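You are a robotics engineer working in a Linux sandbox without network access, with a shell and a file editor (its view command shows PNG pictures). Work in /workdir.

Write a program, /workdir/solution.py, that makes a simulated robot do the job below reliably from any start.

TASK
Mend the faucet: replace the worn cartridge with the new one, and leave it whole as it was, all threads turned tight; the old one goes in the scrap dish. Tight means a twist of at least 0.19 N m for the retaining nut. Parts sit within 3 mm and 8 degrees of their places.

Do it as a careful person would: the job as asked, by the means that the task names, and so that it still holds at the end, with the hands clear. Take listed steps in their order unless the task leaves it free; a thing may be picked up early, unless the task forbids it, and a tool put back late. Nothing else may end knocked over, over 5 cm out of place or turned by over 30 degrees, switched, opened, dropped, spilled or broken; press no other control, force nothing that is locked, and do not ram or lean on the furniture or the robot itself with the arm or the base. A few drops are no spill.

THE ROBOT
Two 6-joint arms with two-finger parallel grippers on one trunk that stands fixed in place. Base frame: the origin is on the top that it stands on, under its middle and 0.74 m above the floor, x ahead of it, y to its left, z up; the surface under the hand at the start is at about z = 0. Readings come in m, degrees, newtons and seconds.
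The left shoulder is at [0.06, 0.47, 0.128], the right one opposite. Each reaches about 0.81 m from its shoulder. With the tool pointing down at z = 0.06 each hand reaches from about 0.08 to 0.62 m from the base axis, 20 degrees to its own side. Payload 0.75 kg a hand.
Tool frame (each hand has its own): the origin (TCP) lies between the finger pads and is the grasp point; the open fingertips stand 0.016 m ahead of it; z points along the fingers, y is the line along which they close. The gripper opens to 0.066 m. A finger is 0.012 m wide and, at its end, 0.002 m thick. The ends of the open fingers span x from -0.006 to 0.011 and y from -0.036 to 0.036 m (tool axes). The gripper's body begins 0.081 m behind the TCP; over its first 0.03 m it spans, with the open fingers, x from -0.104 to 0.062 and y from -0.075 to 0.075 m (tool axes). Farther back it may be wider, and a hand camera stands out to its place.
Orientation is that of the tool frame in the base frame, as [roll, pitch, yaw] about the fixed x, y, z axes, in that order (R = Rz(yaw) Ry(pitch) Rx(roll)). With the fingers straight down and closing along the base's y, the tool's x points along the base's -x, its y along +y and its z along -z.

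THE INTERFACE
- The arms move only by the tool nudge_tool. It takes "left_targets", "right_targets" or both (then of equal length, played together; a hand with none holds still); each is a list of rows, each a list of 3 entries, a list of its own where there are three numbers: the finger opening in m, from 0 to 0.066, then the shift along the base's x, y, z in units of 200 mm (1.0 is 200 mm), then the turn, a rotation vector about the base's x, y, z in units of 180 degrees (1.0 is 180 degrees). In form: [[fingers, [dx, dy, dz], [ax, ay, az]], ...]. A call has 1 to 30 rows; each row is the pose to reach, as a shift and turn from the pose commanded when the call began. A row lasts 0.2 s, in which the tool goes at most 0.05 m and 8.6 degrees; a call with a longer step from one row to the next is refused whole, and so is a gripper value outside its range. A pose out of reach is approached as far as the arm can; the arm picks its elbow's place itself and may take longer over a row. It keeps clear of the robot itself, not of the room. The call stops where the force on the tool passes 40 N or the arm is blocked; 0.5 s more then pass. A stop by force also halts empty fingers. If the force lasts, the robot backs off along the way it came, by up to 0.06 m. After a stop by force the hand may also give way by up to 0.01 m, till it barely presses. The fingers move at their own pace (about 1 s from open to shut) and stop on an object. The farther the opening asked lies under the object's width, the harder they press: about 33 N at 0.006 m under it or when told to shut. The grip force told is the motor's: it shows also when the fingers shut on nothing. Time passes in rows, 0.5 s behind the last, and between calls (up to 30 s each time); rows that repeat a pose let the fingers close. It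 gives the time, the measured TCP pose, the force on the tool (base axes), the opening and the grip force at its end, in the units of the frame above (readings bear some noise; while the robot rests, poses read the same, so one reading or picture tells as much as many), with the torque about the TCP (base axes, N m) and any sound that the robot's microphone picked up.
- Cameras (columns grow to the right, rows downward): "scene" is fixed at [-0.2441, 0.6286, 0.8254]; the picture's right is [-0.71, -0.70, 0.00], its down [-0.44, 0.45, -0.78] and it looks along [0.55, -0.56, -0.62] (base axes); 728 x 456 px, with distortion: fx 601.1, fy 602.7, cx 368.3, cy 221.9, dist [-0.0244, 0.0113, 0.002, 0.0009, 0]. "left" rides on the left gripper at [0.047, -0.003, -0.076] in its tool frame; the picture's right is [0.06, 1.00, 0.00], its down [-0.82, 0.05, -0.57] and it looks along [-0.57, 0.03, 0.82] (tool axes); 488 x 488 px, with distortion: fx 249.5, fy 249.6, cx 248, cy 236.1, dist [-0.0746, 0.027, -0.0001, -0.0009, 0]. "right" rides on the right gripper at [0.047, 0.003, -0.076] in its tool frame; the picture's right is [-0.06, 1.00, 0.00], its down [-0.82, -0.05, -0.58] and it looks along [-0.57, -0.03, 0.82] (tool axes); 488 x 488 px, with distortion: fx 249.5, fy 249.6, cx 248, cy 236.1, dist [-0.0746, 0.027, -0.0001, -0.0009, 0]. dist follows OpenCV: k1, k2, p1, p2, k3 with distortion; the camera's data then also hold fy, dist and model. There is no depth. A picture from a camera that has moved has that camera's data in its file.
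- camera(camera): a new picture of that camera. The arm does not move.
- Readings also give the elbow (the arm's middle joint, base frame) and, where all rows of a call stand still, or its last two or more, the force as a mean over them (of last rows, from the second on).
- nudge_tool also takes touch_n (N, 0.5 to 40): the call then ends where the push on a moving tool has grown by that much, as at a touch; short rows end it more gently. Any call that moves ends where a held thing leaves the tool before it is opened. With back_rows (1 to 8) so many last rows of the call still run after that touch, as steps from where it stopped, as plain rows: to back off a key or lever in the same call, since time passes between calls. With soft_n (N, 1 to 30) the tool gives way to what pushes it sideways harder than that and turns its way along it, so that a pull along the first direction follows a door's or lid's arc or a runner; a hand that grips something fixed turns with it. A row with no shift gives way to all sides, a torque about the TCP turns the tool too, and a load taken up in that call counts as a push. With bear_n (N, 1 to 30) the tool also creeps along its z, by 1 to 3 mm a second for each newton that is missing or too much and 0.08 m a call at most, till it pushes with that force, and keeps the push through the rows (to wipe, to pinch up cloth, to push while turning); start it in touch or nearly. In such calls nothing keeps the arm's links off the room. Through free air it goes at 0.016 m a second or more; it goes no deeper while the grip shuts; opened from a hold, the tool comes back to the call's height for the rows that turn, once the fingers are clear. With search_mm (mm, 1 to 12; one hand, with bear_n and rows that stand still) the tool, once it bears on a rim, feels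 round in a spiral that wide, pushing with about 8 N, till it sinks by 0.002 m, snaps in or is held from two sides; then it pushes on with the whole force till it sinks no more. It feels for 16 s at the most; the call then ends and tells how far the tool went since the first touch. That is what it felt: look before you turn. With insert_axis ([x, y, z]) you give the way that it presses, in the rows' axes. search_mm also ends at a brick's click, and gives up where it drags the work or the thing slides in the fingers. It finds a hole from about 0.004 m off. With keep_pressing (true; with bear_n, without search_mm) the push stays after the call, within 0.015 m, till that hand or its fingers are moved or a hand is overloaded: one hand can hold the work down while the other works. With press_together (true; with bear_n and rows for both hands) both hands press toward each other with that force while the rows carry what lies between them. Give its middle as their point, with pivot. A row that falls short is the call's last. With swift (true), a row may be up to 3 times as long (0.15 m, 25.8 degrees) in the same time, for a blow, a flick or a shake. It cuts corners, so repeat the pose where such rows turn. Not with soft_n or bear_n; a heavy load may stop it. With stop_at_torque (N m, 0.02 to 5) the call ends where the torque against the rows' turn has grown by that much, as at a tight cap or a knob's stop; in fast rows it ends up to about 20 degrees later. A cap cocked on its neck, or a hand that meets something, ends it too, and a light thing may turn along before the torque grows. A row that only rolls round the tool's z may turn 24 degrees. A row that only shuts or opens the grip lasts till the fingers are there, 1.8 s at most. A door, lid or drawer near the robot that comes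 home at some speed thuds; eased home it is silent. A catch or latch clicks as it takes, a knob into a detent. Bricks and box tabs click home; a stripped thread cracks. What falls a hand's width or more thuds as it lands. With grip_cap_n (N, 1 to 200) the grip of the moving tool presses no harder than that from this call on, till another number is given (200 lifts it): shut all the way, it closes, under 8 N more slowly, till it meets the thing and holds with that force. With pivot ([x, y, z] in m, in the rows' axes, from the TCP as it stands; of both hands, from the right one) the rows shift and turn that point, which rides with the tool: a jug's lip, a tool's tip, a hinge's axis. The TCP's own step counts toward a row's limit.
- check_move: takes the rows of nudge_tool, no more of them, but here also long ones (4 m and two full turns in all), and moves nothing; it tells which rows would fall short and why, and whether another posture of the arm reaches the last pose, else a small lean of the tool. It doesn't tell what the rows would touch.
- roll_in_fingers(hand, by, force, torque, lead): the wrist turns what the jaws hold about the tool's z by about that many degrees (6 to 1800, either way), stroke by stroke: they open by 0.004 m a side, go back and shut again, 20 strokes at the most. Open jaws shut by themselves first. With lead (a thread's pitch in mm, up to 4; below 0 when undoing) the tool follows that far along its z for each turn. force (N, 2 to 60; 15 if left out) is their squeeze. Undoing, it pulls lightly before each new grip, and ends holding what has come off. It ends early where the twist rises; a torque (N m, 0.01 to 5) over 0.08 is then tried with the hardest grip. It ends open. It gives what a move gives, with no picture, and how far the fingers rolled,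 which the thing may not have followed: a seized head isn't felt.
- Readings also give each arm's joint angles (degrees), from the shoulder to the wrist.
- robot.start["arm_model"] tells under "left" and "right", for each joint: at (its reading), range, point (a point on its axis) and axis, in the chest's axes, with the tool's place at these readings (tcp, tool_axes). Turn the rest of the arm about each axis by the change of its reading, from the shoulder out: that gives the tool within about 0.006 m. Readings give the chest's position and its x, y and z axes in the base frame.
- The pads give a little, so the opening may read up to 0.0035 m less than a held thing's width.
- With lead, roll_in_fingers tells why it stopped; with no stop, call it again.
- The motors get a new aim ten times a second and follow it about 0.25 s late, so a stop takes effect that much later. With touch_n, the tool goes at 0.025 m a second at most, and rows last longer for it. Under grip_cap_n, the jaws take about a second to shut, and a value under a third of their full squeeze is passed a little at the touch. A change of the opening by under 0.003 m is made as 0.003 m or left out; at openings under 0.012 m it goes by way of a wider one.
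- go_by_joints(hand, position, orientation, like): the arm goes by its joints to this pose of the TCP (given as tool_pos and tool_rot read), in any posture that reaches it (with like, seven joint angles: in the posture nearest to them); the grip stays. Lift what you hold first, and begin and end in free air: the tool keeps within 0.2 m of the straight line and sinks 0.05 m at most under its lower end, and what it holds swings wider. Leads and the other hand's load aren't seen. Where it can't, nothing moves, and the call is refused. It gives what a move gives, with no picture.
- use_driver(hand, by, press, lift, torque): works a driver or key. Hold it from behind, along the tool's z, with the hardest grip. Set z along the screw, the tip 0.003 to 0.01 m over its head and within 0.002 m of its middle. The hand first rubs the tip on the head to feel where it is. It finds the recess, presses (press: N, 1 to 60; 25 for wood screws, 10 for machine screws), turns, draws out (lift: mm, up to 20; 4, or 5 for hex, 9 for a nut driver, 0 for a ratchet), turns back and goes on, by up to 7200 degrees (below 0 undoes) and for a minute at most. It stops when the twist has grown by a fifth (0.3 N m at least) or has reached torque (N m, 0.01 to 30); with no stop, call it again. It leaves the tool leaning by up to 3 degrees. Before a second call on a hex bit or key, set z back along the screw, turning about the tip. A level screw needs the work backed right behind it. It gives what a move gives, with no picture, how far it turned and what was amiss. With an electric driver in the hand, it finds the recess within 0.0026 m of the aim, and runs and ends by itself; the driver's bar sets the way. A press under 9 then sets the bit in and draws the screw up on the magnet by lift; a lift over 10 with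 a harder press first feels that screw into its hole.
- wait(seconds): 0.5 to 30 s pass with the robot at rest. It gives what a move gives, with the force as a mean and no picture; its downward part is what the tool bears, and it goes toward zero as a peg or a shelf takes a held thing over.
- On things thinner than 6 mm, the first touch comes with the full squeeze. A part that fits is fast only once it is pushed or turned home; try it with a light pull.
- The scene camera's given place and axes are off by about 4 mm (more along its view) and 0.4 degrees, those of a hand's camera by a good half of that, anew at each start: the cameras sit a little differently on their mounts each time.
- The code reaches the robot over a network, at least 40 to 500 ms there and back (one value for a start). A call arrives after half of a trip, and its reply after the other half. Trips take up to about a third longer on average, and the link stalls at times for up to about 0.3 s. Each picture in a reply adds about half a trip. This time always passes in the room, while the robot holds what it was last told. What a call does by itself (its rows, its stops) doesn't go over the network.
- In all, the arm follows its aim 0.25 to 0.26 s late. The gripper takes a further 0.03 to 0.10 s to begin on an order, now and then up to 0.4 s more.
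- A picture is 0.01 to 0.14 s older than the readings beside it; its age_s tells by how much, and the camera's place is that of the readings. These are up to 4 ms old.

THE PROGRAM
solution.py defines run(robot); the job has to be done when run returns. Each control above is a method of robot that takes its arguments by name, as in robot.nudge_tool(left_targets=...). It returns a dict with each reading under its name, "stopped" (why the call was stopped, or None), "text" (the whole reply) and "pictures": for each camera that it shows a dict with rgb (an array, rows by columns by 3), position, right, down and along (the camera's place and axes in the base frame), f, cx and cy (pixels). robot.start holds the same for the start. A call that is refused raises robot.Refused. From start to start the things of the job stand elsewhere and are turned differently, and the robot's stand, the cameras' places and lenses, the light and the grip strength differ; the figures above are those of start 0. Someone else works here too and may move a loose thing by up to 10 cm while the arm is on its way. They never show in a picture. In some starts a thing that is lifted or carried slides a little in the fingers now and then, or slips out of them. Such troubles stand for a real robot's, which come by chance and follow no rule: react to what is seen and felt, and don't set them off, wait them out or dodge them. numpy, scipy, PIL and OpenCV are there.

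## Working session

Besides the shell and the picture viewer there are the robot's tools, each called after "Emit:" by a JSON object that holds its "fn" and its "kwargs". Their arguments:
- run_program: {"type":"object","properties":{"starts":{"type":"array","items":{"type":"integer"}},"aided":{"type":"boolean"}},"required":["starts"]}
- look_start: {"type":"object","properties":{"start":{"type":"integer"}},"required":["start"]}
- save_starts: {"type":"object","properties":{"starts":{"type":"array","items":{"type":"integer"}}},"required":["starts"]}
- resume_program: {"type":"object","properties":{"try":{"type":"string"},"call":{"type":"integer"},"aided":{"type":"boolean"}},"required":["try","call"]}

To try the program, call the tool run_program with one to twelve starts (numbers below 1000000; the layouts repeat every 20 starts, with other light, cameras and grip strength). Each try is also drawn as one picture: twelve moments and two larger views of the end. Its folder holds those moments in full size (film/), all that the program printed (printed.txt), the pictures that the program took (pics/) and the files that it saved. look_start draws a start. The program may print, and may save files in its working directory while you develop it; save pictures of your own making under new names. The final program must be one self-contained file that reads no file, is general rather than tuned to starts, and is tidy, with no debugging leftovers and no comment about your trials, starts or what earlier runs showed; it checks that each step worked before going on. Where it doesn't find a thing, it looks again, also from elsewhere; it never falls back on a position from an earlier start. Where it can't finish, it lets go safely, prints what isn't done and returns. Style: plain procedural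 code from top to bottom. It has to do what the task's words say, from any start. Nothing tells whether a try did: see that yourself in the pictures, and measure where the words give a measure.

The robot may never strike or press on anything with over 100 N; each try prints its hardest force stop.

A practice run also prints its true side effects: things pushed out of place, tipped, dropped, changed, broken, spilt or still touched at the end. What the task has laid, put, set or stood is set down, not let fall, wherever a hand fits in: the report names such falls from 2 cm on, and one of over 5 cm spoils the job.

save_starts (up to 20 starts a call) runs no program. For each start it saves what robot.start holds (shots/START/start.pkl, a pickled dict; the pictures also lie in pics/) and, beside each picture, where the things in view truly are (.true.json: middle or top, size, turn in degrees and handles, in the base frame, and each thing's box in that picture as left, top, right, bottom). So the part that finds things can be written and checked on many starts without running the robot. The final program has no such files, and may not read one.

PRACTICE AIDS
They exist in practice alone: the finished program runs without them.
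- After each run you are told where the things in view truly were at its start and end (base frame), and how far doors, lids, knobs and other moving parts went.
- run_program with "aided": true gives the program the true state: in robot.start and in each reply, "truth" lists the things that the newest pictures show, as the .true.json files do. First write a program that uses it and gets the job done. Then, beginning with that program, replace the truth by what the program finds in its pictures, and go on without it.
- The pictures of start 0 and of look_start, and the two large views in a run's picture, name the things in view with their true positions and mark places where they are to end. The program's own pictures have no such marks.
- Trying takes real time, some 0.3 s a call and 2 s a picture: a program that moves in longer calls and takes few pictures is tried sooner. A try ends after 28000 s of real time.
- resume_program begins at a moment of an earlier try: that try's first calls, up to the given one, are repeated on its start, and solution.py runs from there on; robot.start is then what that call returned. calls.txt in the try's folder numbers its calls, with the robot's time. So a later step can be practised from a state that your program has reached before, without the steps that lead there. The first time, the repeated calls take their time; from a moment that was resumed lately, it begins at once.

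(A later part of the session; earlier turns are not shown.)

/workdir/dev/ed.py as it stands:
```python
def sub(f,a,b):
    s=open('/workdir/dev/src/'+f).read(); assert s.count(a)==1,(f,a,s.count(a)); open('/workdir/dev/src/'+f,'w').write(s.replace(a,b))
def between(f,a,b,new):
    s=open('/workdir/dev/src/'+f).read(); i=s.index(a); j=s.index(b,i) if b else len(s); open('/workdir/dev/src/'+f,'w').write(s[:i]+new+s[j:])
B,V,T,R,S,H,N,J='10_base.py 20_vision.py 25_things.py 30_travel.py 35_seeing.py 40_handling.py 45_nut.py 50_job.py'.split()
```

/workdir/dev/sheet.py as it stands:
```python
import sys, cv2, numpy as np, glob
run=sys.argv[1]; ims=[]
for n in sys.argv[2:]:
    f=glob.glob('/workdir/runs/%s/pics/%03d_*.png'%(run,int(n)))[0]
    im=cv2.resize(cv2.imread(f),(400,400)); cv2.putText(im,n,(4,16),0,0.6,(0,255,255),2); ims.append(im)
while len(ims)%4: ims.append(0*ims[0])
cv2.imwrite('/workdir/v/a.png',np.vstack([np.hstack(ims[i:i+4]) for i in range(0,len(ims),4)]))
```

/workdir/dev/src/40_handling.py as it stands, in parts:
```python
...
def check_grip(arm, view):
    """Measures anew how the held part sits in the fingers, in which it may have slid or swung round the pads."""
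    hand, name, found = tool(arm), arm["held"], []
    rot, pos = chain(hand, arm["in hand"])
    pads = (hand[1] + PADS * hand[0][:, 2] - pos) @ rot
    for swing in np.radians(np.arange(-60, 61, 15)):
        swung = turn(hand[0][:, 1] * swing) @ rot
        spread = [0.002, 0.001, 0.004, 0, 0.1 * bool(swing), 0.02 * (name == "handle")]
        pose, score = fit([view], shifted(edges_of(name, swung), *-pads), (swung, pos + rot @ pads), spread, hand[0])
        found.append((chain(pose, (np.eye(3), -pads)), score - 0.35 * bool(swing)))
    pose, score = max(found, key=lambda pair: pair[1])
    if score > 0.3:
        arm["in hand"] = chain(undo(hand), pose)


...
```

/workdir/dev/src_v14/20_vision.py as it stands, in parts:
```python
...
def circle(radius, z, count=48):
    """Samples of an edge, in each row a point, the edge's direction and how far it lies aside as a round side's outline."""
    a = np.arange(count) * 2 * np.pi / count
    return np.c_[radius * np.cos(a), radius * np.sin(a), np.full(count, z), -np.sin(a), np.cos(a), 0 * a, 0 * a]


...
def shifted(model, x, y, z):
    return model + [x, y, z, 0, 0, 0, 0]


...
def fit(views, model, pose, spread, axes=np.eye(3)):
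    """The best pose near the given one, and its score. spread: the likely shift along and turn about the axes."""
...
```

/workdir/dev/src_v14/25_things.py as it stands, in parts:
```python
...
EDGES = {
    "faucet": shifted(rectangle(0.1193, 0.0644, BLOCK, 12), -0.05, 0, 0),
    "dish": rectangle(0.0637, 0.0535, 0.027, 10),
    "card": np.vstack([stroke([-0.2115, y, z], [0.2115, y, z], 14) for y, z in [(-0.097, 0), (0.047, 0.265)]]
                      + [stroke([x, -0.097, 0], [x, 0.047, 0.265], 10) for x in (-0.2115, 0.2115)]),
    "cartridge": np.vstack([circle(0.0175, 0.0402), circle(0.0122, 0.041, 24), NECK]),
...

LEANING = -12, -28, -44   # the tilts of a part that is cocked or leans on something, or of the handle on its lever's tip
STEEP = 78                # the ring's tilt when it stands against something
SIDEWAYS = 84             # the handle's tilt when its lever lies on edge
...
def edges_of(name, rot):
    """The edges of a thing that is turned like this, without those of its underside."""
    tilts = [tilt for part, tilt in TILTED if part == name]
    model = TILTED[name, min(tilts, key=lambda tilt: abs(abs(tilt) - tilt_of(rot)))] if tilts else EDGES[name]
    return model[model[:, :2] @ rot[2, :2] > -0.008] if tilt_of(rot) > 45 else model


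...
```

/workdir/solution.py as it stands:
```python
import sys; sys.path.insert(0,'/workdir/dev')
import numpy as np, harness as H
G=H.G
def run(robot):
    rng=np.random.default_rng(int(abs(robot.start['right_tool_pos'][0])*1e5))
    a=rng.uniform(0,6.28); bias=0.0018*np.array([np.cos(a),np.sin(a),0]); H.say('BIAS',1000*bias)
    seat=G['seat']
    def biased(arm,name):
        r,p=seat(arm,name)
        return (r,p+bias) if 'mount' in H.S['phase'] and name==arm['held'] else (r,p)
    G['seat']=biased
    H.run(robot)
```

```bash
cd /workdir/dev; cat > e82.py <<'E'
from ed import *
sub(T,'''
LEANING = -12,''','''HANGING = np.vstack([EDGES["cartridge"], circle(0.0175, 0)])    # the cartridge as the hand that holds its stem sees it

LEANING = -12,''')
sub(H,'''        pose, score = fit([view], shifted(edges_of(name, swung), *-pads), (swung, pos + rot @ pads), spread, hand[0])
''','''        model = HANGING if name == "cartridge" and arm["grip"]["straight"] else edges_of(name, swung)
        pose, score = fit([view], shifted(model, *-pads), (swung, pos + rot @ pads), spread, hand[0])
''')
E
PYTHONPATH=. python e82.py; cd ..; awk '$1>=398 && $1<=450' runs/085_start216/log.txt | cut -c1-200
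```

```text
 399        T faucet handle [0.101, -0.243, 0.019] 31.0 0 [0.0, 0.039]
 399    travel([ 103.  -198.    77.9] y21.7 t[0. 0.]) ->  [ 104.1 -196.    76.4] y21.7 t[-0.2 -0.2] F[-0.9  0.8  3.8] Mz -0.08 w 55.0
 400        T faucet handle [0.108, -0.253, 0.019] 40.0 0 [0.0, 0.039]
 400      fit#140 v[72] 114 0.08 [ 100.5 -196.7    0.9] y18.3 t[0. 0.] d [-2.6  1.3  0. ] -3.4
 400      SIGHT handle  1 False 0.08
 400    search(handle) right
 401         T faucet handle [0.126, -0.277, 0.019] 45.0 0 [0.0, 0.039]
 402         T faucet handle [0.131, -0.283, 0.019] 47.0 0 [0.0, 0.039]
 403     travel([ 186.2 -220.2  280. ] y-28.9 t[0. 0.]) ->  [ 185.7 -218.3  278.9] y-28.5 t[0.1 0.1] F[-3.  -3.7 -4.8] Mz 0.14 w 55.0
 405     travel([ 205.  -239.3  280. ] y-108.9 t[0. 0.]) ->  [ 203.1 -239.7  280.9] y-108.8 t[-0.1 -0.1] F[1.9 3.9 2.8] Mz 0.09 w 55.0
 407     travel([  55.7 -181.8  280. ] y161.1 t[0. 0.]) ->  [  55.4 -182.2  280.2] y161.3 t[-0.3  0.3] F[ 0.9 -6.  -4.7] Mz 0.15 w 55.0
 408       scan#141 v[74, 75, 76] 57 0.64 [ 153.3 -266.     0.9] y47.8 t[0. 0.] 5.8s
 408       scan#142 v[74, 75, 76] 57 0.15 [ 102.5 -194.1    0.9] y-83.2 t[0. 0.] 0.2s
 408       scan#143 v[74, 75, 76] 57 0.81 [ 152.8 -265.9    2.1] y48.3 t[-0.7  1.5] 4.7s
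 408       scan#144 v[74, 75, 76] 57 0.68 [ 160.5 -260.2    3.2] y45.9 t[-15.9 -10. ] 4.7s
 408       scan#145 v[74, 75, 76] 42 0.38 [ 190.1 -158.6   45.3] y-49.4 t[-43.8 -36.5] 4.5s
 408       scan#146 v[74, 75, 76] 42 0.36 [ 162.9 -271.    14.8] y55.5 t[-47.4  31.6] 4.7s
 408       scan#147 v[74, 75, 76] 49 0.60 [ 154.4 -263.7   30.4] y44.0 t[-5.  -4.8] 3.6s
 410    travel([ 152.4 -261.    72.6] y-133.1 t[10.  -2.9]) ->  [ 152.3 -260.8   72.6] y-133.3 t[ 9.7 -3.3] F[ 1.9 -0.4  3.2] Mz 0.03 w 55.0
 411      fit#148 v[77] 114 0.81 [ 160.6 -258.6    3.2] y49.5 t[-15.2 -11. ] d [0.1 1.6 0. ] 3.6
 411      SIGHT handle  1 True 0.81
 414      fit#149 v[77, 78] 114 0.67 [ 160.9 -258.2    1.5] y49.6 t[-15.2 -11. ] d [ 0.3  0.5 -1.7] 0.1
 414      SIGHT handle  2 True 0.67
 419    settle([ 155.6 -262.    20.4] y-130.4 t[15.2 11. ]) ->  [ 156.3 -261.3   21.7] y-130.3 t[15.2 11.1] F[ 0.6  0.2 -0.4] Mz 0.18 w 55.2
 420    fingers(0) -> 0.0276 [ 156.1 -262.6   20.8] y-130.2 t[15.  10.6] F[-1.2  0.3 -0.6] Mz -0.02 w 27.6
 421      fit#150 v[79] 114 0.54 [ 162.  -258.7    1.5] y46.3 t[-15.8 -10.1] d [ 1.1 -0.5  0. ] -3.3
 422    lift_clear() ->  [ 155.  -263.7   48.3] y-129.8 t[10.1  0.8] F[-2.3 -5.  -2.1] Mz -0.06 w 27.6
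 422   mount() right
 424        H faucet handle below TCP -8.7 tilt 18 z 0.209 w 27.1 
 424    travel([ 165.7 -117.7  233.2] y43.9 t[ 0.8 -0.5]) ->  [ 163.6 -118.6  233.3] y44.3 t[ 0.9 -0.3] F[-2.6 -8.2 -4.6] Mz -0.14 w 27.1
 425      fit#151 v[80] 48 0.48 [191.  -91.1   1.6] y-139.5 t[0. 0.] d [-1.5 -0.2  0. ] -0.1
 425      fit#152 v[80] 136 0.23 [192.1 -91.4   1.6] y-139.5 t[0. 0.] d [-0.4 -0.6  0. ] -0.0
 425      SIGHT faucet ['shroud'] 1 True 0.35
 425      fit#153 v[80] 66 0.51 [ 167.6 -116.7  223.3] y-158.7 t[41.4 38.2] d [ 3.9  2.  -4. ] -2.9
 425      fit#154 v[80] 114 0.55 [ 158.4 -123.9  231.9] y-139.3 t[28.3 29. ] d [-5.2 -5.2  4.7] 1.9
 425      fit#155 v[80] 114 0.51 [ 161.5 -120.1  230.1] y-140.2 t[14.9 14. ] d [-2.1 -1.4  2.8] -0.9
 425      fit#156 v[80] 114 0.53 [ 162.7 -119.1  227. ] y-139.7 t[7.4 6.9] d [-1.  -0.4 -0.3] -0.6
 425      fit#157 v[80] 114 0.63 [ 159.7 -121.7  218.5] y-141.5 t[-0.1 -0.3] d [-4.  -3.1 -8.8] -2.6
 425      fit#158 v[80] 114 1.14 [ 168.4 -114.   230.2] y-142.7 t[-11.9 -10.4] d [4.7 4.6 3. ] -3.7
 425      fit#159 v[80] 114 0.66 [ 164.9 -117.9  224.7] y-140.0 t[-16.4 -15.5] d [ 1.2  0.8 -2.6] -1.4
 425      fit#160 v[80] 102 0.43 [ 159.9 -120.1  225.3] y-139.2 t[-30.9 -31.4] d [-3.7 -1.4 -2. ] 0.6
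 425      fit#161 v[80] 106 0.22 [ 165.8 -119.1  231.4] y-140.0 t[-35.1 -36.3] d [ 2.1 -0.4  4.1] 1.1
 425  !! Mishap: the handle has swung in the fingers.
 425  free_hand() right
 426   lift_clear() ->  [ 163.5 -119.5  264.4] y44.7 t[ 0.9 -0.1] F[-2.9 -7.4 -6.1] Mz -0.16 w 27.1
 426   park() right
 427      fit#162 v[81] 114 0.25 [ 162.5 -120.6  269.7] y-142.5 t[22.5 24.9] d [-1.1 -1.1 11.2] 1.8
 427      fit#163 v[81] 114 0.89 [ 162.  -120.   255.9] y-143.5 t[-11.2 -10.3] d [-1.6 -0.4 -2.5] -10.1
 427      fit#164 v[81] 114 0.52 [ 162.5 -121.8  258.3] y-141.4 t[0.7 1.9] d [-1.2 -2.3 -0.1] 0.3
 427      fit#165 v[81] 114 1.07 [ 163.2 -119.7  257.8] y-141.4 t[-11.4 -10.4] d [-0.4 -0.2 -0.6] 0.1
 427      fit#166 v[81] 114 1.17 [ 163.5 -119.1  258.6] y-143.3 t[-12.  -10.4] d [-0.1  0.4  0.1] -1.0
 427      fit#167 v[81] 114 1.18 [ 163.6 -119.   258.5] y-143.4 t[-12.4 -10.6] d [0.  0.5 0. ] -2.2
 427      fit#168 v[81] 102 0.74 [ 161.9 -120.9  254.1] y-143.7 t[-12.5 -10.2] d [-1.8 -1.4 -4.4] -6.0
 427      fit#169 v[81] 105 0.21 [ 166.2 -119.4  253.2] y-156.8 t[-39.2 -38.8] d [ 2.5  0.1 -5.3] -0.3
 427      fit#170 v[81] 104 0.25 [ 165.4 -120.   250.5] y-165.2 t[-39.6 -40.1] d [ 1.7 -0.4 -8. ] 0.9
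 427    set_down([ 120.  -220.     0.9] y8.7 t[0. 0.]) right
 430         H faucet handle below TCP 0.5 tilt 2 z 0.027 w 27.1 SLID
 430     travel([ 125.1 -218.    50.1] y-163.4 t[14.8  4.1]) ->  [ 123.6 -216.6   48.5] y-163.3 t[14.7  3.5] F[0.8 1.2 2.5] Mz 0.05 w 27.1
 434     lower([ 125.1 -218.    20.1] y-163.4 t[14.8  4.1], 0.003) -> -0.0004789 [ 125.1 -215.7   19.6] y-163.2 t[14.8  4.4] F[-3.  -5.5 24.3] Mz -0.03 w 27.1
 436     fingers(0.055) -> 0.0552 [ 126.  -214.1   20.1] y-163.2 t[14.8  4.9] F[0.8 0.3 0.8] Mz 0.05 w 55.2
 437     lift_clear(handle) ->  [ 128.  -213.1   78.7] y-163.7 t[15.2  5.1] F[ 0.   0.7 -4.4] Mz -0.10 w 55.2
 437  put_on(handle) right
 437   pick(handle) right
 440    travel([ 120.  -217.6   77.9] y8.7 t[0. 0.]) ->  [ 121.3 -217.7   77.8] y8.7 t[0.2 0. ] F[1.  0.  3.6] Mz -0.09 w 55.2
 441      fit#171 v[82] 114 1.02 [ 120.1 -217.     0.9] y8.4 t[0. 0.] d [0.1 0.6 0. ] -0.2
 441      SIGHT handle  1 True 1.02
 444      fit#172 v[82, 83] 114 1.05 [ 120.4 -216.8    2. ] y8.4 t[0. 0.] d [0.3 0.2 1.2] 0.0
 444      SIGHT handle  2 True 1.05
 448    settle([ 120.4 -216.8   22. ] y8.4 t[0. 0.]) ->  [ 120.8 -217.2   21.8] y8.9 t[ 0.1 -0.5] F[-0.6 -1.7 -4.1] Mz 0.05 w 55.2
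 449    fingers(0) -> 0.0278 [ 121.5 -216.8   22.2] y9.0 t[ 0.5 -0.5] F[ 1.9  1.2 -0.1] Mz 0.11 w 27.8
 450      fit#173 v[84] 114 1.10 [ 121.2 -216.7    2. ] y8.3 t[0. 0.] d [0.8 0.1 0. ] -0.1
```

```bash
cd /workdir; cat dev/src/*.py > solution.py; python -c "import solution"; awk 'length>140' solution.py | wc -l; cp -r dev/src dev/src_v15; diff dev/solution_083.py solution.py
```

```text
0
479a480
> HANGING = np.vstack([EDGES["cartridge"], circle(0.0175, 0)])    # the cartridge as the hand that holds its stem sees it
883a885,886
> # Where a part that catches on an edge is aimed, one after the other, in the tool's axes.
> ASIDE = 0.0012 * np.array([[0, 0, 0], [-1, 0, 0], [0, -1, 0], [1, 0, 0], [0, 1, 0]])
969c972,973
<         pose, score = fit([view], shifted(edges_of(name, swung), *-pads), (swung, pos + rot @ pads), spread, hand[0])
---
>         model = HANGING if name == "cartridge" and arm["grip"]["straight"] else edges_of(name, swung)
>         pose, score = fit([view], shifted(model, *-pads), (swung, pos + rot @ pads), spread, hand[0])
1088c1092
<     """Lowers the held part onto its seat on the faucet and keeps hold of it."""
---
>     """Lowers the held part onto its seat on the faucet and keeps hold of it; where it catches, lifts it and aims anew."""
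1090,1098c1094,1106
<     check_grip(arm, visit(arm, "faucet", lambda: peek(arm)))
<     goal = chain(seat(arm, name), undo(arm["in hand"]))
<     if tilt_of(goal[0]) < 170:
<         raise RuntimeError("the %s has swung in the fingers" % name)
<     move(arm, over(arm, "faucet", goal))
<     move(arm, raised(goal, ENTRY[name]), step=0.006)
<     settle(arm, raised(goal, ENTRY[name]), 0.0005)
<     if lower(arm, goal, 0.005) > SEATED[name]:
<         raise RuntimeError("the %s doesn't go onto its seat" % name)
---
>     for aside in ASIDE:
>         check_grip(arm, visit(arm, "faucet", lambda: peek(arm)))
>         goal = chain(seat(arm, name), chain(undo(arm["in hand"]), (np.eye(3), aside)))
>         if tilt_of(goal[0]) < 170:
>             raise RuntimeError("the %s has swung in the fingers" % name)
>         move(arm, over(arm, "faucet", goal))
>         move(arm, raised(goal, ENTRY[name]), step=0.006)
>         settle(arm, raised(goal, ENTRY[name]), 0.0005)
>         if lower(arm, goal, 0.005) <= SEATED[name]:
>             return
>         print("The %s catches on the way to its seat." % name)
>         lift_clear(arm)
>     raise RuntimeError("the %s doesn't go onto its seat" % name)
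```

Emit:
{"fn": "run_program", "kwargs": {"starts": [337,324,325,326,327,328]}}

```text
start 337: the program ran to its end; ended at 738 s after 448 calls; force stops 0; side effects: none; picture: runs/086_start337/film.png
truly, at the start (base frame, m): faucet body middle [0.21, 0.063, 0.065], turned -83.0 degrees; new cartridge middle [0.236, 0.241, 0.042], turned -111.0 degrees; chrome shroud middle [0.216, 0.014, 0.143], turned -83.0 degrees; faucet handle middle [0.212, 0.042, 0.189], turned -83.0 degrees; scrap dish top [0.27, -0.34, 0.004], turned -71.0 degrees; faucet leaflet middle [0.487, -0.018, 0.133], turned -88.0 degrees; scrap dish middle [0.27, -0.34, 0.014], turned -71.0 degrees
truly, at the end (base frame, m): faucet body middle [0.21, 0.063, 0.065], turned -84.0 degrees; new cartridge middle [0.216, 0.013, 0.147], turned -84.0 degrees; chrome shroud middle [0.216, 0.012, 0.143], turned -84.0 degrees; faucet handle middle [0.213, 0.042, 0.189], turned -84.0 degrees; worn cartridge middle [0.273, -0.341, 0.046], turned -148.0 degrees; scrap dish top [0.27, -0.34, 0.004], turned -71.0 degrees; scrap dish middle [0.27, -0.34, 0.014], turned -71.0 degrees
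The faucet is mended.

start 324: the program ran to its end; ended at 1221 s after 638 calls; force stops 0; side effects: none; picture: runs/086_start324/film.png
truly, at the start (base frame, m): faucet body middle [0.224, 0.029, 0.065], turned -162.0 degrees; new cartridge middle [0.253, 0.204, 0.042], turned -69.0 degrees; chrome shroud middle [0.177, 0.014, 0.143], turned -162.0 degrees; faucet handle middle [0.204, 0.022, 0.189], turned -162.0 degrees; worn cartridge middle [0.177, 0.014, 0.147], turned -162.0 degrees; scrap dish top [0.282, -0.329, 0.004], turned -91.0 degrees; faucet leaflet middle [0.515, -0.004, 0.133], turned -88.0 degrees; scrap dish middle [0.282, -0.329, 0.014], turned -91.0 degrees
truly, at the end (base frame, m): faucet body middle [0.224, 0.029, 0.065], turned -162.0 degrees; new cartridge middle [0.177, 0.014, 0.147], turned -162.0 degrees; chrome shroud middle [0.177, 0.014, 0.143], turned -85.0 degrees; faucet handle middle [0.204, 0.023, 0.189], turned -161.0 degrees; worn cartridge middle [0.284, -0.331, 0.046], turned -147.0 degrees; scrap dish top [0.282, -0.329, 0.004], turned -91.0 degrees; scrap dish middle [0.282, -0.329, 0.014], turned -91.0 degrees
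Mishap: the nut slipped in the fingers.
Mishap: the shroud slipped in the fingers.
Mishap: there is no room to get at the shroud.
Mishap: there is no room to get at the shroud.
Mishap: there is no room to get at the shroud.
The faucet is mended.

start 325: the program ran to its end; ended at 1086 s after 536 calls; force stops 0; side effects: none; picture: runs/086_start325/film.png
truly, at the start (base frame, m): faucet body middle [0.2, -0.072, 0.065], turned -69.0 degrees; new cartridge middle [0.281, 0.153, 0.042], turned -69.0 degrees; chrome shroud middle [0.219, -0.118, 0.143], turned -69.0 degrees; faucet handle middle [0.208, -0.091, 0.189], turned -69.0 degrees; worn cartridge middle [0.219, -0.118, 0.147], turned -69.0 degrees; scrap dish top [0.259, -0.388, 0.004], turned -70.0 degrees; scrap dish middle [0.259, -0.388, 0.014], turned -70.0 degrees; faucet leaflet middle [0.49, -0.059, 0.133], turned -95.0 degrees
truly, at the end (base frame, m): faucet body middle [0.201, -0.072, 0.065], turned -69.0 degrees; new cartridge middle [0.219, -0.118, 0.147], turned -68.0 degrees; chrome shroud middle [0.219, -0.117, 0.143], turned -74.0 degrees; faucet handle middle [0.208, -0.091, 0.189], turned -68.0 degrees; worn cartridge middle [0.261, -0.387, 0.046], turned -158.0 degrees; scrap dish top [0.259, -0.388, 0.004], turned -70.0 degrees; scrap dish middle [0.259, -0.388, 0.014], turned -70.0 degrees
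Mishap: the handle slipped in the fingers.
The faucet is mended.

start 326: the program ran to its end; ended at 845 s after 449 calls; force stops 0; side effects: none; picture: runs/086_start326/film.png
truly, at the start (base frame, m): faucet body middle [0.164, -0.033, 0.065], turned -105.0 degrees; new cartridge middle [0.307, 0.22, 0.042], turned -76.0 degrees; chrome shroud middle [0.151, -0.081, 0.143], turned -105.0 degrees; faucet handle middle [0.158, -0.053, 0.189], turned -105.0 degrees; worn cartridge middle [0.151, -0.081, 0.147], turned -105.0 degrees; scrap dish top [0.312, -0.345, 0.004], turned -109.0 degrees; scrap dish middle [0.312, -0.345, 0.014], turned -109.0 degrees
truly, at the end (base frame, m): faucet body middle [0.164, -0.033, 0.065], turned -105.0 degrees; new cartridge middle [0.151, -0.081, 0.147], turned -105.0 degrees; chrome shroud middle [0.151, -0.081, 0.143], turned -159.0 degrees; retaining nut middle [0.151, -0.081, 0.14], turned -84.0 degrees; faucet handle middle [0.158, -0.053, 0.189], turned -105.0 degrees; worn cartridge middle [0.312, -0.346, 0.046], turned -154.0 degrees; scrap dish top [0.312, -0.345, 0.004], turned -109.0 degrees; scrap dish middle [0.312, -0.345, 0.014], turned -109.0 degrees
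Mishap: the shroud slipped in the fingers.
The faucet is mended.

start 327: the program ran to its end; ended at 817 s after 437 calls; force stops 0; side effects: none; picture: runs/086_start327/film.png
truly, at the start (base frame, m): faucet body middle [0.203, 0.03, 0.065], turned -72.0 degrees; new cartridge middle [0.238, 0.203, 0.042], turned -81.0 degrees; chrome shroud middle [0.218, -0.018, 0.143], turned -72.0 degrees; faucet handle middle [0.209, 0.009, 0.189], turned -72.0 degrees; scrap dish top [0.284, -0.336, 0.004], turned -87.0 degrees; scrap dish middle [0.284, -0.336, 0.014], turned -87.0 degrees; faucet leaflet middle [0.505, -0.026, 0.133], turned -86.0 degrees
truly, at the end (base frame, m): faucet body middle [0.203, 0.029, 0.065], turned -72.0 degrees; new cartridge middle [0.218, -0.018, 0.147], turned -72.0 degrees; chrome shroud middle [0.219, -0.018, 0.143], turned -78.0 degrees; retaining nut middle [0.218, -0.018, 0.14], turned -16.0 degrees; faucet handle middle [0.21, 0.009, 0.189], turned -73.0 degrees; worn cartridge middle [0.286, -0.336, 0.046], turned -149.0 degrees; scrap dish top [0.284, -0.336, 0.004], turned -87.0 degrees; scrap dish middle [0.284, -0.336, 0.014], turned -87.0 degrees
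The handle catches on the way to its seat.
The faucet is mended.

start 328: the program ran to its end; ended at 797 s after 405 calls; force stops 0; side effects: none; picture: runs/086_start328/film.png
truly, at the start (base frame, m): faucet body middle [0.205, -0.01, 0.065], turned -115.0 degrees; new cartridge middle [0.262, 0.234, 0.042], turned -96.0 degrees; chrome shroud middle [0.184, -0.055, 0.143], turned -115.0 degrees; faucet handle middle [0.196, -0.029, 0.189], turned -115.0 degrees; worn cartridge middle [0.184, -0.055, 0.147], turned -115.0 degrees; scrap dish top [0.3, -0.323, 0.004], turned -123.0 degrees; scrap dish middle [0.3, -0.323, 0.014], turned -123.0 degrees; faucet leaflet middle [0.483, 0.001, 0.133], turned -80.0 degrees
truly, at the end (base frame, m): faucet body middle [0.205, -0.01, 0.065], turned -115.0 degrees; new cartridge middle [0.184, -0.056, 0.147], turned -116.0 degrees; chrome shroud middle [0.184, -0.056, 0.143], turned -116.0 degrees; faucet handle middle [0.196, -0.03, 0.189], turned -116.0 degrees; worn cartridge middle [0.302, -0.324, 0.046], turned -149.0 degrees; scrap dish top [0.3, -0.323, 0.004], turned -123.0 degrees; scrap dish middle [0.3, -0.323, 0.014], turned -123.0 degrees
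The faucet is mended.
```

```bash
cd /workdir; ls runs/086_start324/pics | grep png | tr '\n' ' ' | cut -d' ' -f24- | sed 's/.png//g; s/_right/r/g; s/_left/l/g'; cat runs/086_start324/printed.txt;  ls runs/086_start325/pics | grep png | tr '\n' ' ' | cut -d' ' -f24- | sed 's/.png//g; s/_right/r/g; s/_left/l/g'; ls runs/086_start326/pics | grep png | tr '\n' ' ' | cut -d' ' -f24- | sed 's/.png//g; s/_right/r/g; s/_left/l/g'
```

```text
057r 060r 063r 065r 078r 081r 085r 091r 093r 105r 109r 112r 168r 170r 177r 180r 182r 185r 190r 193r 196r 198r 208r 211r 215r 217r 219r 230r 233r 236r 242r 246r 257r 262l 265l 268l 286r 289r 292r 297r 313r 317r 320r 323r 327r 343r 346r 349r 352r 357r 429r 432r 435r 437r 443r 447r 449r 451r 457l 459l 463l 466l 474l 477l 479l 481l 484l 486l 488l 490l 494l 497l 507l 509l 511l 515l 518r 521r 523r 525r 528r 531r 533r 535r 538r 541r 549l 552l 556l 575r 578r 582r 599r 602r 606r 618r 621r 623r 625r 630r 633r 637r 641r 656r 659r 662r 664r 669r 686r 
Mishap: the nut slipped in the fingers.
Mishap: the shroud slipped in the fingers.
Mishap: there is no room to get at the shroud.
Mishap: there is no room to get at the shroud.
Mishap: there is no room to get at the shroud.
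The faucet is mended.
057r 060r 063r 065r 079r 083r 087r 089r 092r 105r 110r 114r 171r 173r 184r 188r 191r 195r 197r 208r 212r 215r 221r 227r 237r 243l 246l 249l 267r 270r 273r 277r 292r 295r 298r 301r 306r 317r 321r 324r 328r 332r 395r 398r 401r 405r 410r 428r 431r 434r 437r 444r 447r 449r 451r 456r 459r 462r 478r 481r 487r 509r 512r 514r 517r 522r 525r 529r 540r 543r 545r 547r 552r 555r 562r 566r 581r 
056r 060r 063r 065r 079r 083r 086r 089r 091r 101r 105r 107r 110r 115r 118r 122r 124r 134r 138r 141r 188r 190r 202r 206r 209r 213r 215r 226r 229r 232r 236r 240r 251r 256l 259l 262l 278r 281r 283r 287r 302r 305r 306r 309r 312r 314r 319r 322r 327r 331r 346r 349r 352r 354r 358r 427r 431r 434r 437r 441r 455r 459r 462r 465r 469r 490r 
```

View /workdir/runs/086_start324/film.png

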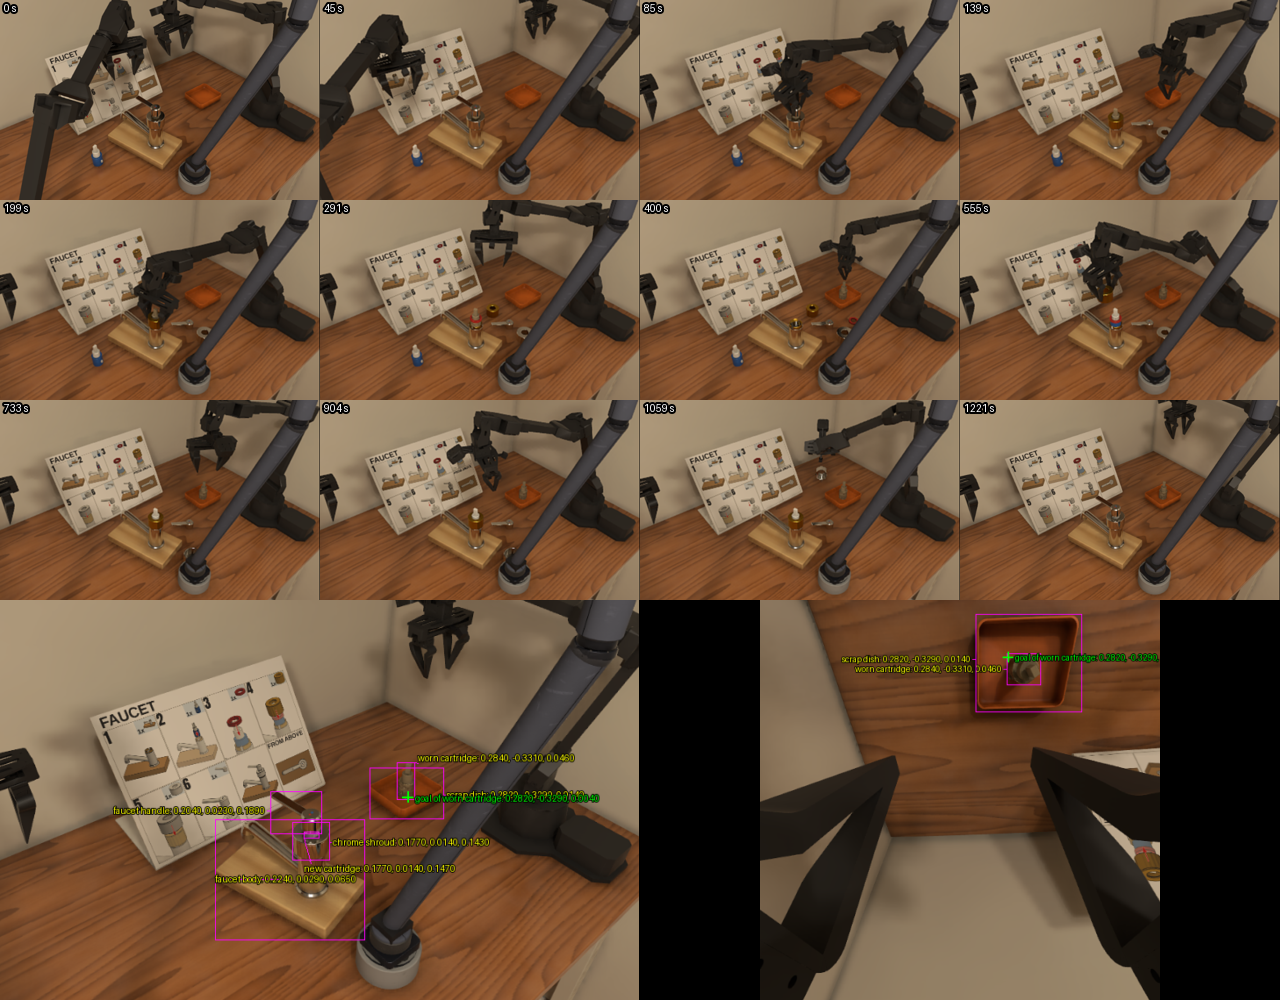

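Emit:
{"fn": "run_program", "kwargs": {"starts": [329,330,331,335,336,334]}}

```text
start 329: the program ran to its end; ended at 766 s after 427 calls; force stops 0; side effects: none; picture: runs/087_start329/film.png
truly, at the start (base frame, m): faucet body middle [0.175, -0.061, 0.065], turned -108.0 degrees; new cartridge middle [0.208, 0.238, 0.042], turned -62.0 degrees; chrome shroud middle [0.16, -0.109, 0.143], turned -108.0 degrees; faucet handle middle [0.169, -0.081, 0.189], turned -108.0 degrees; scrap dish top [0.242, -0.327, 0.004], turned -64.0 degrees; scrap dish middle [0.242, -0.327, 0.014], turned -64.0 degrees; faucet leaflet middle [0.437, -0.009, 0.133], turned -90.0 degrees
truly, at the end (base frame, m): faucet body middle [0.175, -0.061, 0.065], turned -108.0 degrees; new cartridge middle [0.16, -0.108, 0.147], turned -108.0 degrees; chrome shroud middle [0.16, -0.108, 0.143], turned -108.0 degrees; faucet handle middle [0.169, -0.081, 0.189], turned -108.0 degrees; worn cartridge middle [0.244, -0.329, 0.046], turned -142.0 degrees; scrap dish top [0.242, -0.327, 0.004], turned -64.0 degrees; scrap dish middle [0.242, -0.327, 0.014], turned -64.0 degrees
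The faucet is mended.

start 330: the program ran to its end; ended at 723 s after 436 calls; force stops 0; side effects: none; picture: runs/087_start330/film.png
truly, at the start (base frame, m): faucet body middle [0.214, -0.06, 0.065], turned -58.0 degrees; new cartridge middle [0.244, 0.16, 0.042], turned -89.0 degrees; chrome shroud middle [0.241, -0.103, 0.143], turned -58.0 degrees; faucet handle middle [0.225, -0.078, 0.189], turned -58.0 degrees; worn cartridge middle [0.241, -0.103, 0.147], turned -58.0 degrees; scrap dish top [0.261, -0.351, 0.004], turned -94.0 degrees; scrap dish middle [0.261, -0.351, 0.014], turned -94.0 degrees
truly, at the end (base frame, m): faucet body middle [0.214, -0.06, 0.065], turned -58.0 degrees; new cartridge middle [0.241, -0.103, 0.147], turned -58.0 degrees; chrome shroud middle [0.241, -0.102, 0.143], turned -58.0 degrees; retaining nut middle [0.241, -0.103, 0.14], turned -6.0 degrees; faucet handle middle [0.226, -0.078, 0.189], turned -59.0 degrees; worn cartridge middle [0.262, -0.352, 0.046], turned -150.0 degrees; scrap dish top [0.262, -0.351, 0.004], turned -94.0 degrees; scrap dish middle [0.262, -0.351, 0.014], turned -94.0 degrees; faucet leaflet middle [0.485, -0.092, 0.133], turned -97.0 degrees
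The faucet is mended.

start 331: the program ran to its end; ended at 821 s after 439 calls; force stops 0; side effects: none; picture: runs/087_start331/film.png
truly, at the start (base frame, m): faucet body middle [0.207, -0.074, 0.065], turned -49.0 degrees; new cartridge middle [0.283, 0.156, 0.042], turned -77.0 degrees; chrome shroud middle [0.24, -0.112, 0.143], turned -49.0 degrees; faucet handle middle [0.221, -0.09, 0.189], turned -49.0 degrees; worn cartridge middle [0.24, -0.112, 0.147], turned -49.0 degrees; scrap dish top [0.29, -0.37, 0.004], turned -73.0 degrees; scrap dish middle [0.29, -0.37, 0.014], turned -73.0 degrees; faucet leaflet middle [0.499, -0.075, 0.133], turned -88.0 degrees
truly, at the end (base frame, m): faucet body middle [0.207, -0.074, 0.065], turned -49.0 degrees; new cartridge middle [0.24, -0.112, 0.147], turned -48.0 degrees; chrome shroud middle [0.241, -0.112, 0.143], turned -49.0 degrees; faucet handle middle [0.221, -0.091, 0.189], turned -48.0 degrees; worn cartridge middle [0.291, -0.372, 0.046], turned -157.0 degrees; scrap dish top [0.29, -0.37, 0.004], turned -73.0 degrees; scrap dish middle [0.29, -0.37, 0.014], turned -73.0 degrees; faucet leaflet middle [0.499, -0.075, 0.133], turned -88.0 degrees
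The faucet is mended.

start 335: the program ran to its end; ended at 763 s after 408 calls; force stops 0; side effects: none; picture: runs/087_start335/film.png
truly, at the start (base frame, m): faucet body middle [0.145, -0.081, 0.065], turned -96.0 degrees; new cartridge middle [0.172, 0.2, 0.042], turned -95.0 degrees; chrome shroud middle [0.14, -0.131, 0.143], turned -96.0 degrees; faucet handle middle [0.143, -0.102, 0.189], turned -96.0 degrees; worn cartridge middle [0.14, -0.131, 0.147], turned -96.0 degrees; scrap dish top [0.199, -0.302, 0.004], turned -109.0 degrees; scrap dish middle [0.199, -0.302, 0.014], turned -109.0 degrees; faucet leaflet middle [0.396, -0.037, 0.133], turned -87.0 degrees
truly, at the end (base frame, m): faucet body middle [0.145, -0.081, 0.065], turned -96.0 degrees; new cartridge middle [0.14, -0.131, 0.147], turned -96.0 degrees; chrome shroud middle [0.14, -0.13, 0.143], turned -95.0 degrees; faucet handle middle [0.143, -0.102, 0.189], turned -97.0 degrees; worn cartridge middle [0.206, -0.286, 0.046], turned -129.0 degrees; scrap dish top [0.199, -0.302, 0.004], turned -109.0 degrees; scrap dish middle [0.199, -0.302, 0.014], turned -109.0 degrees; faucet leaflet middle [0.396, -0.037, 0.133], turned -87.0 degrees
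The faucet is mended.

start 336: the program ran to its end; ended at 795 s after 435 calls; force stops 0; side effects: none; picture: runs/087_start336/film.png
truly, at the start (base frame, m): faucet body middle [0.225, -0.055, 0.065], turned -138.0 degrees; new cartridge middle [0.274, 0.232, 0.042], turned -84.0 degrees; chrome shroud middle [0.187, -0.088, 0.143], turned -138.0 degrees; faucet handle middle [0.209, -0.069, 0.189], turned -138.0 degrees; worn cartridge middle [0.187, -0.088, 0.147], turned -138.0 degrees; scrap dish top [0.298, -0.336, 0.004], turned -80.0 degrees; scrap dish middle [0.298, -0.336, 0.014], turned -80.0 degrees
truly, at the end (base frame, m): faucet body middle [0.225, -0.055, 0.065], turned -138.0 degrees; new cartridge middle [0.187, -0.088, 0.147], turned -138.0 degrees; pressure ring middle [0.187, -0.088, 0.149], turned -138.0 degrees; chrome shroud middle [0.187, -0.089, 0.143], turned -140.0 degrees; faucet handle middle [0.209, -0.069, 0.189], turned -139.0 degrees; worn cartridge middle [0.3, -0.336, 0.046], turned -151.0 degrees; scrap dish top [0.298, -0.336, 0.004], turned -80.0 degrees; scrap dish middle [0.298, -0.336, 0.014], turned -80.0 degrees
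The faucet is mended.

start 334: the program ran to its end; ended at 909 s after 519 calls; force stops 0; side effects: none; picture: runs/087_start334/film.png
truly, at the start (base frame, m): faucet body middle [0.232, -0.071, 0.065], turned -74.0 degrees; new cartridge middle [0.355, 0.231, 0.042], turned -110.0 degrees; chrome shroud middle [0.246, -0.119, 0.143], turned -74.0 degrees; faucet handle middle [0.238, -0.091, 0.189], turned -74.0 degrees; worn cartridge middle [0.246, -0.119, 0.147], turned -74.0 degrees; scrap dish top [0.4, -0.312, 0.004], turned -73.0 degrees; scrap dish middle [0.4, -0.312, 0.014], turned -73.0 degrees
truly, at the end (base frame, m): faucet body middle [0.232, -0.071, 0.065], turned -74.0 degrees; new cartridge middle [0.246, -0.119, 0.147], turned -74.0 degrees; chrome shroud middle [0.247, -0.118, 0.143], turned -69.0 degrees; faucet handle middle [0.238, -0.091, 0.189], turned -74.0 degrees; worn cartridge middle [0.402, -0.313, 0.046], turned 25.0 degrees; scrap dish top [0.4, -0.312, 0.004], turned -73.0 degrees; scrap dish middle [0.4, -0.312, 0.014], turned -73.0 degrees
Mishap: the cartridge slipped in the fingers.
Mishap: the shroud has swung in the fingers.
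The faucet is mended.
```

```bash
cd /workdir; ls runs/087_start334/pics | grep png | tr '\n' ' ' | cut -d' ' -f24- | sed 's/.png//g; s/_right/r/g; s/_left/l/g'; python dev/sheet.py 086_start324 170 177 182 190 437 443 447 463 494 518 552 578; cp v/a.png v/b.png; python - <<'E'
import cv2,glob,numpy as np
def pic(run,n):
    im=cv2.resize(cv2.imread(glob.glob('/workdir/runs/%s/pics/%03d_*.png'%(run,n))[0]),(400,400)); cv2.putText(im,'%s:%d'%(run[-3:],n),(4,16),0,0.6,(0,255,255),2); return im
cv2.imwrite('/workdir/v/a.png',np.vstack([np.hstack([pic('086_start325',n) for n in (437,444,447,456)]),np.hstack([pic('086_start326',n) for n in (91,101,105,115)])]))
ends=[]
for r in sorted(glob.glob('/workdir/runs/08[67]_*')):
    im=cv2.imread(r+'/film.png')[600:,:640]; im=cv2.resize(im,(480,300)); cv2.putText(im,r[-3:],(4,16),0,0.6,(0,255,255),2); ends.append(im)
cv2.imwrite('/workdir/v/c.png',np.vstack([np.hstack(ends[i:i+4]) for i in range(0,12,4)]))
E
```

```text
055r 059r 062r 064r 078r 082r 085r 088r 090r 102r 106r 109r 168r 170r 182r 186r 189r 193r 196r 209r 213r 217r 220r 227r 230r 233r 235r 239r 242r 246r 260r 263r 265r 277r 280r 282r 285r 288r 292r 294r 298r 308r 314l 317l 323l 338r 341r 343r 348r 364r 368r 372r 374r 379r 390r 394r 397r 401r 405r 471r 474r 477r 481r 485r 487r 500r 503r 510r 514r 529r 533r 536r 541r 545r 562r 
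```

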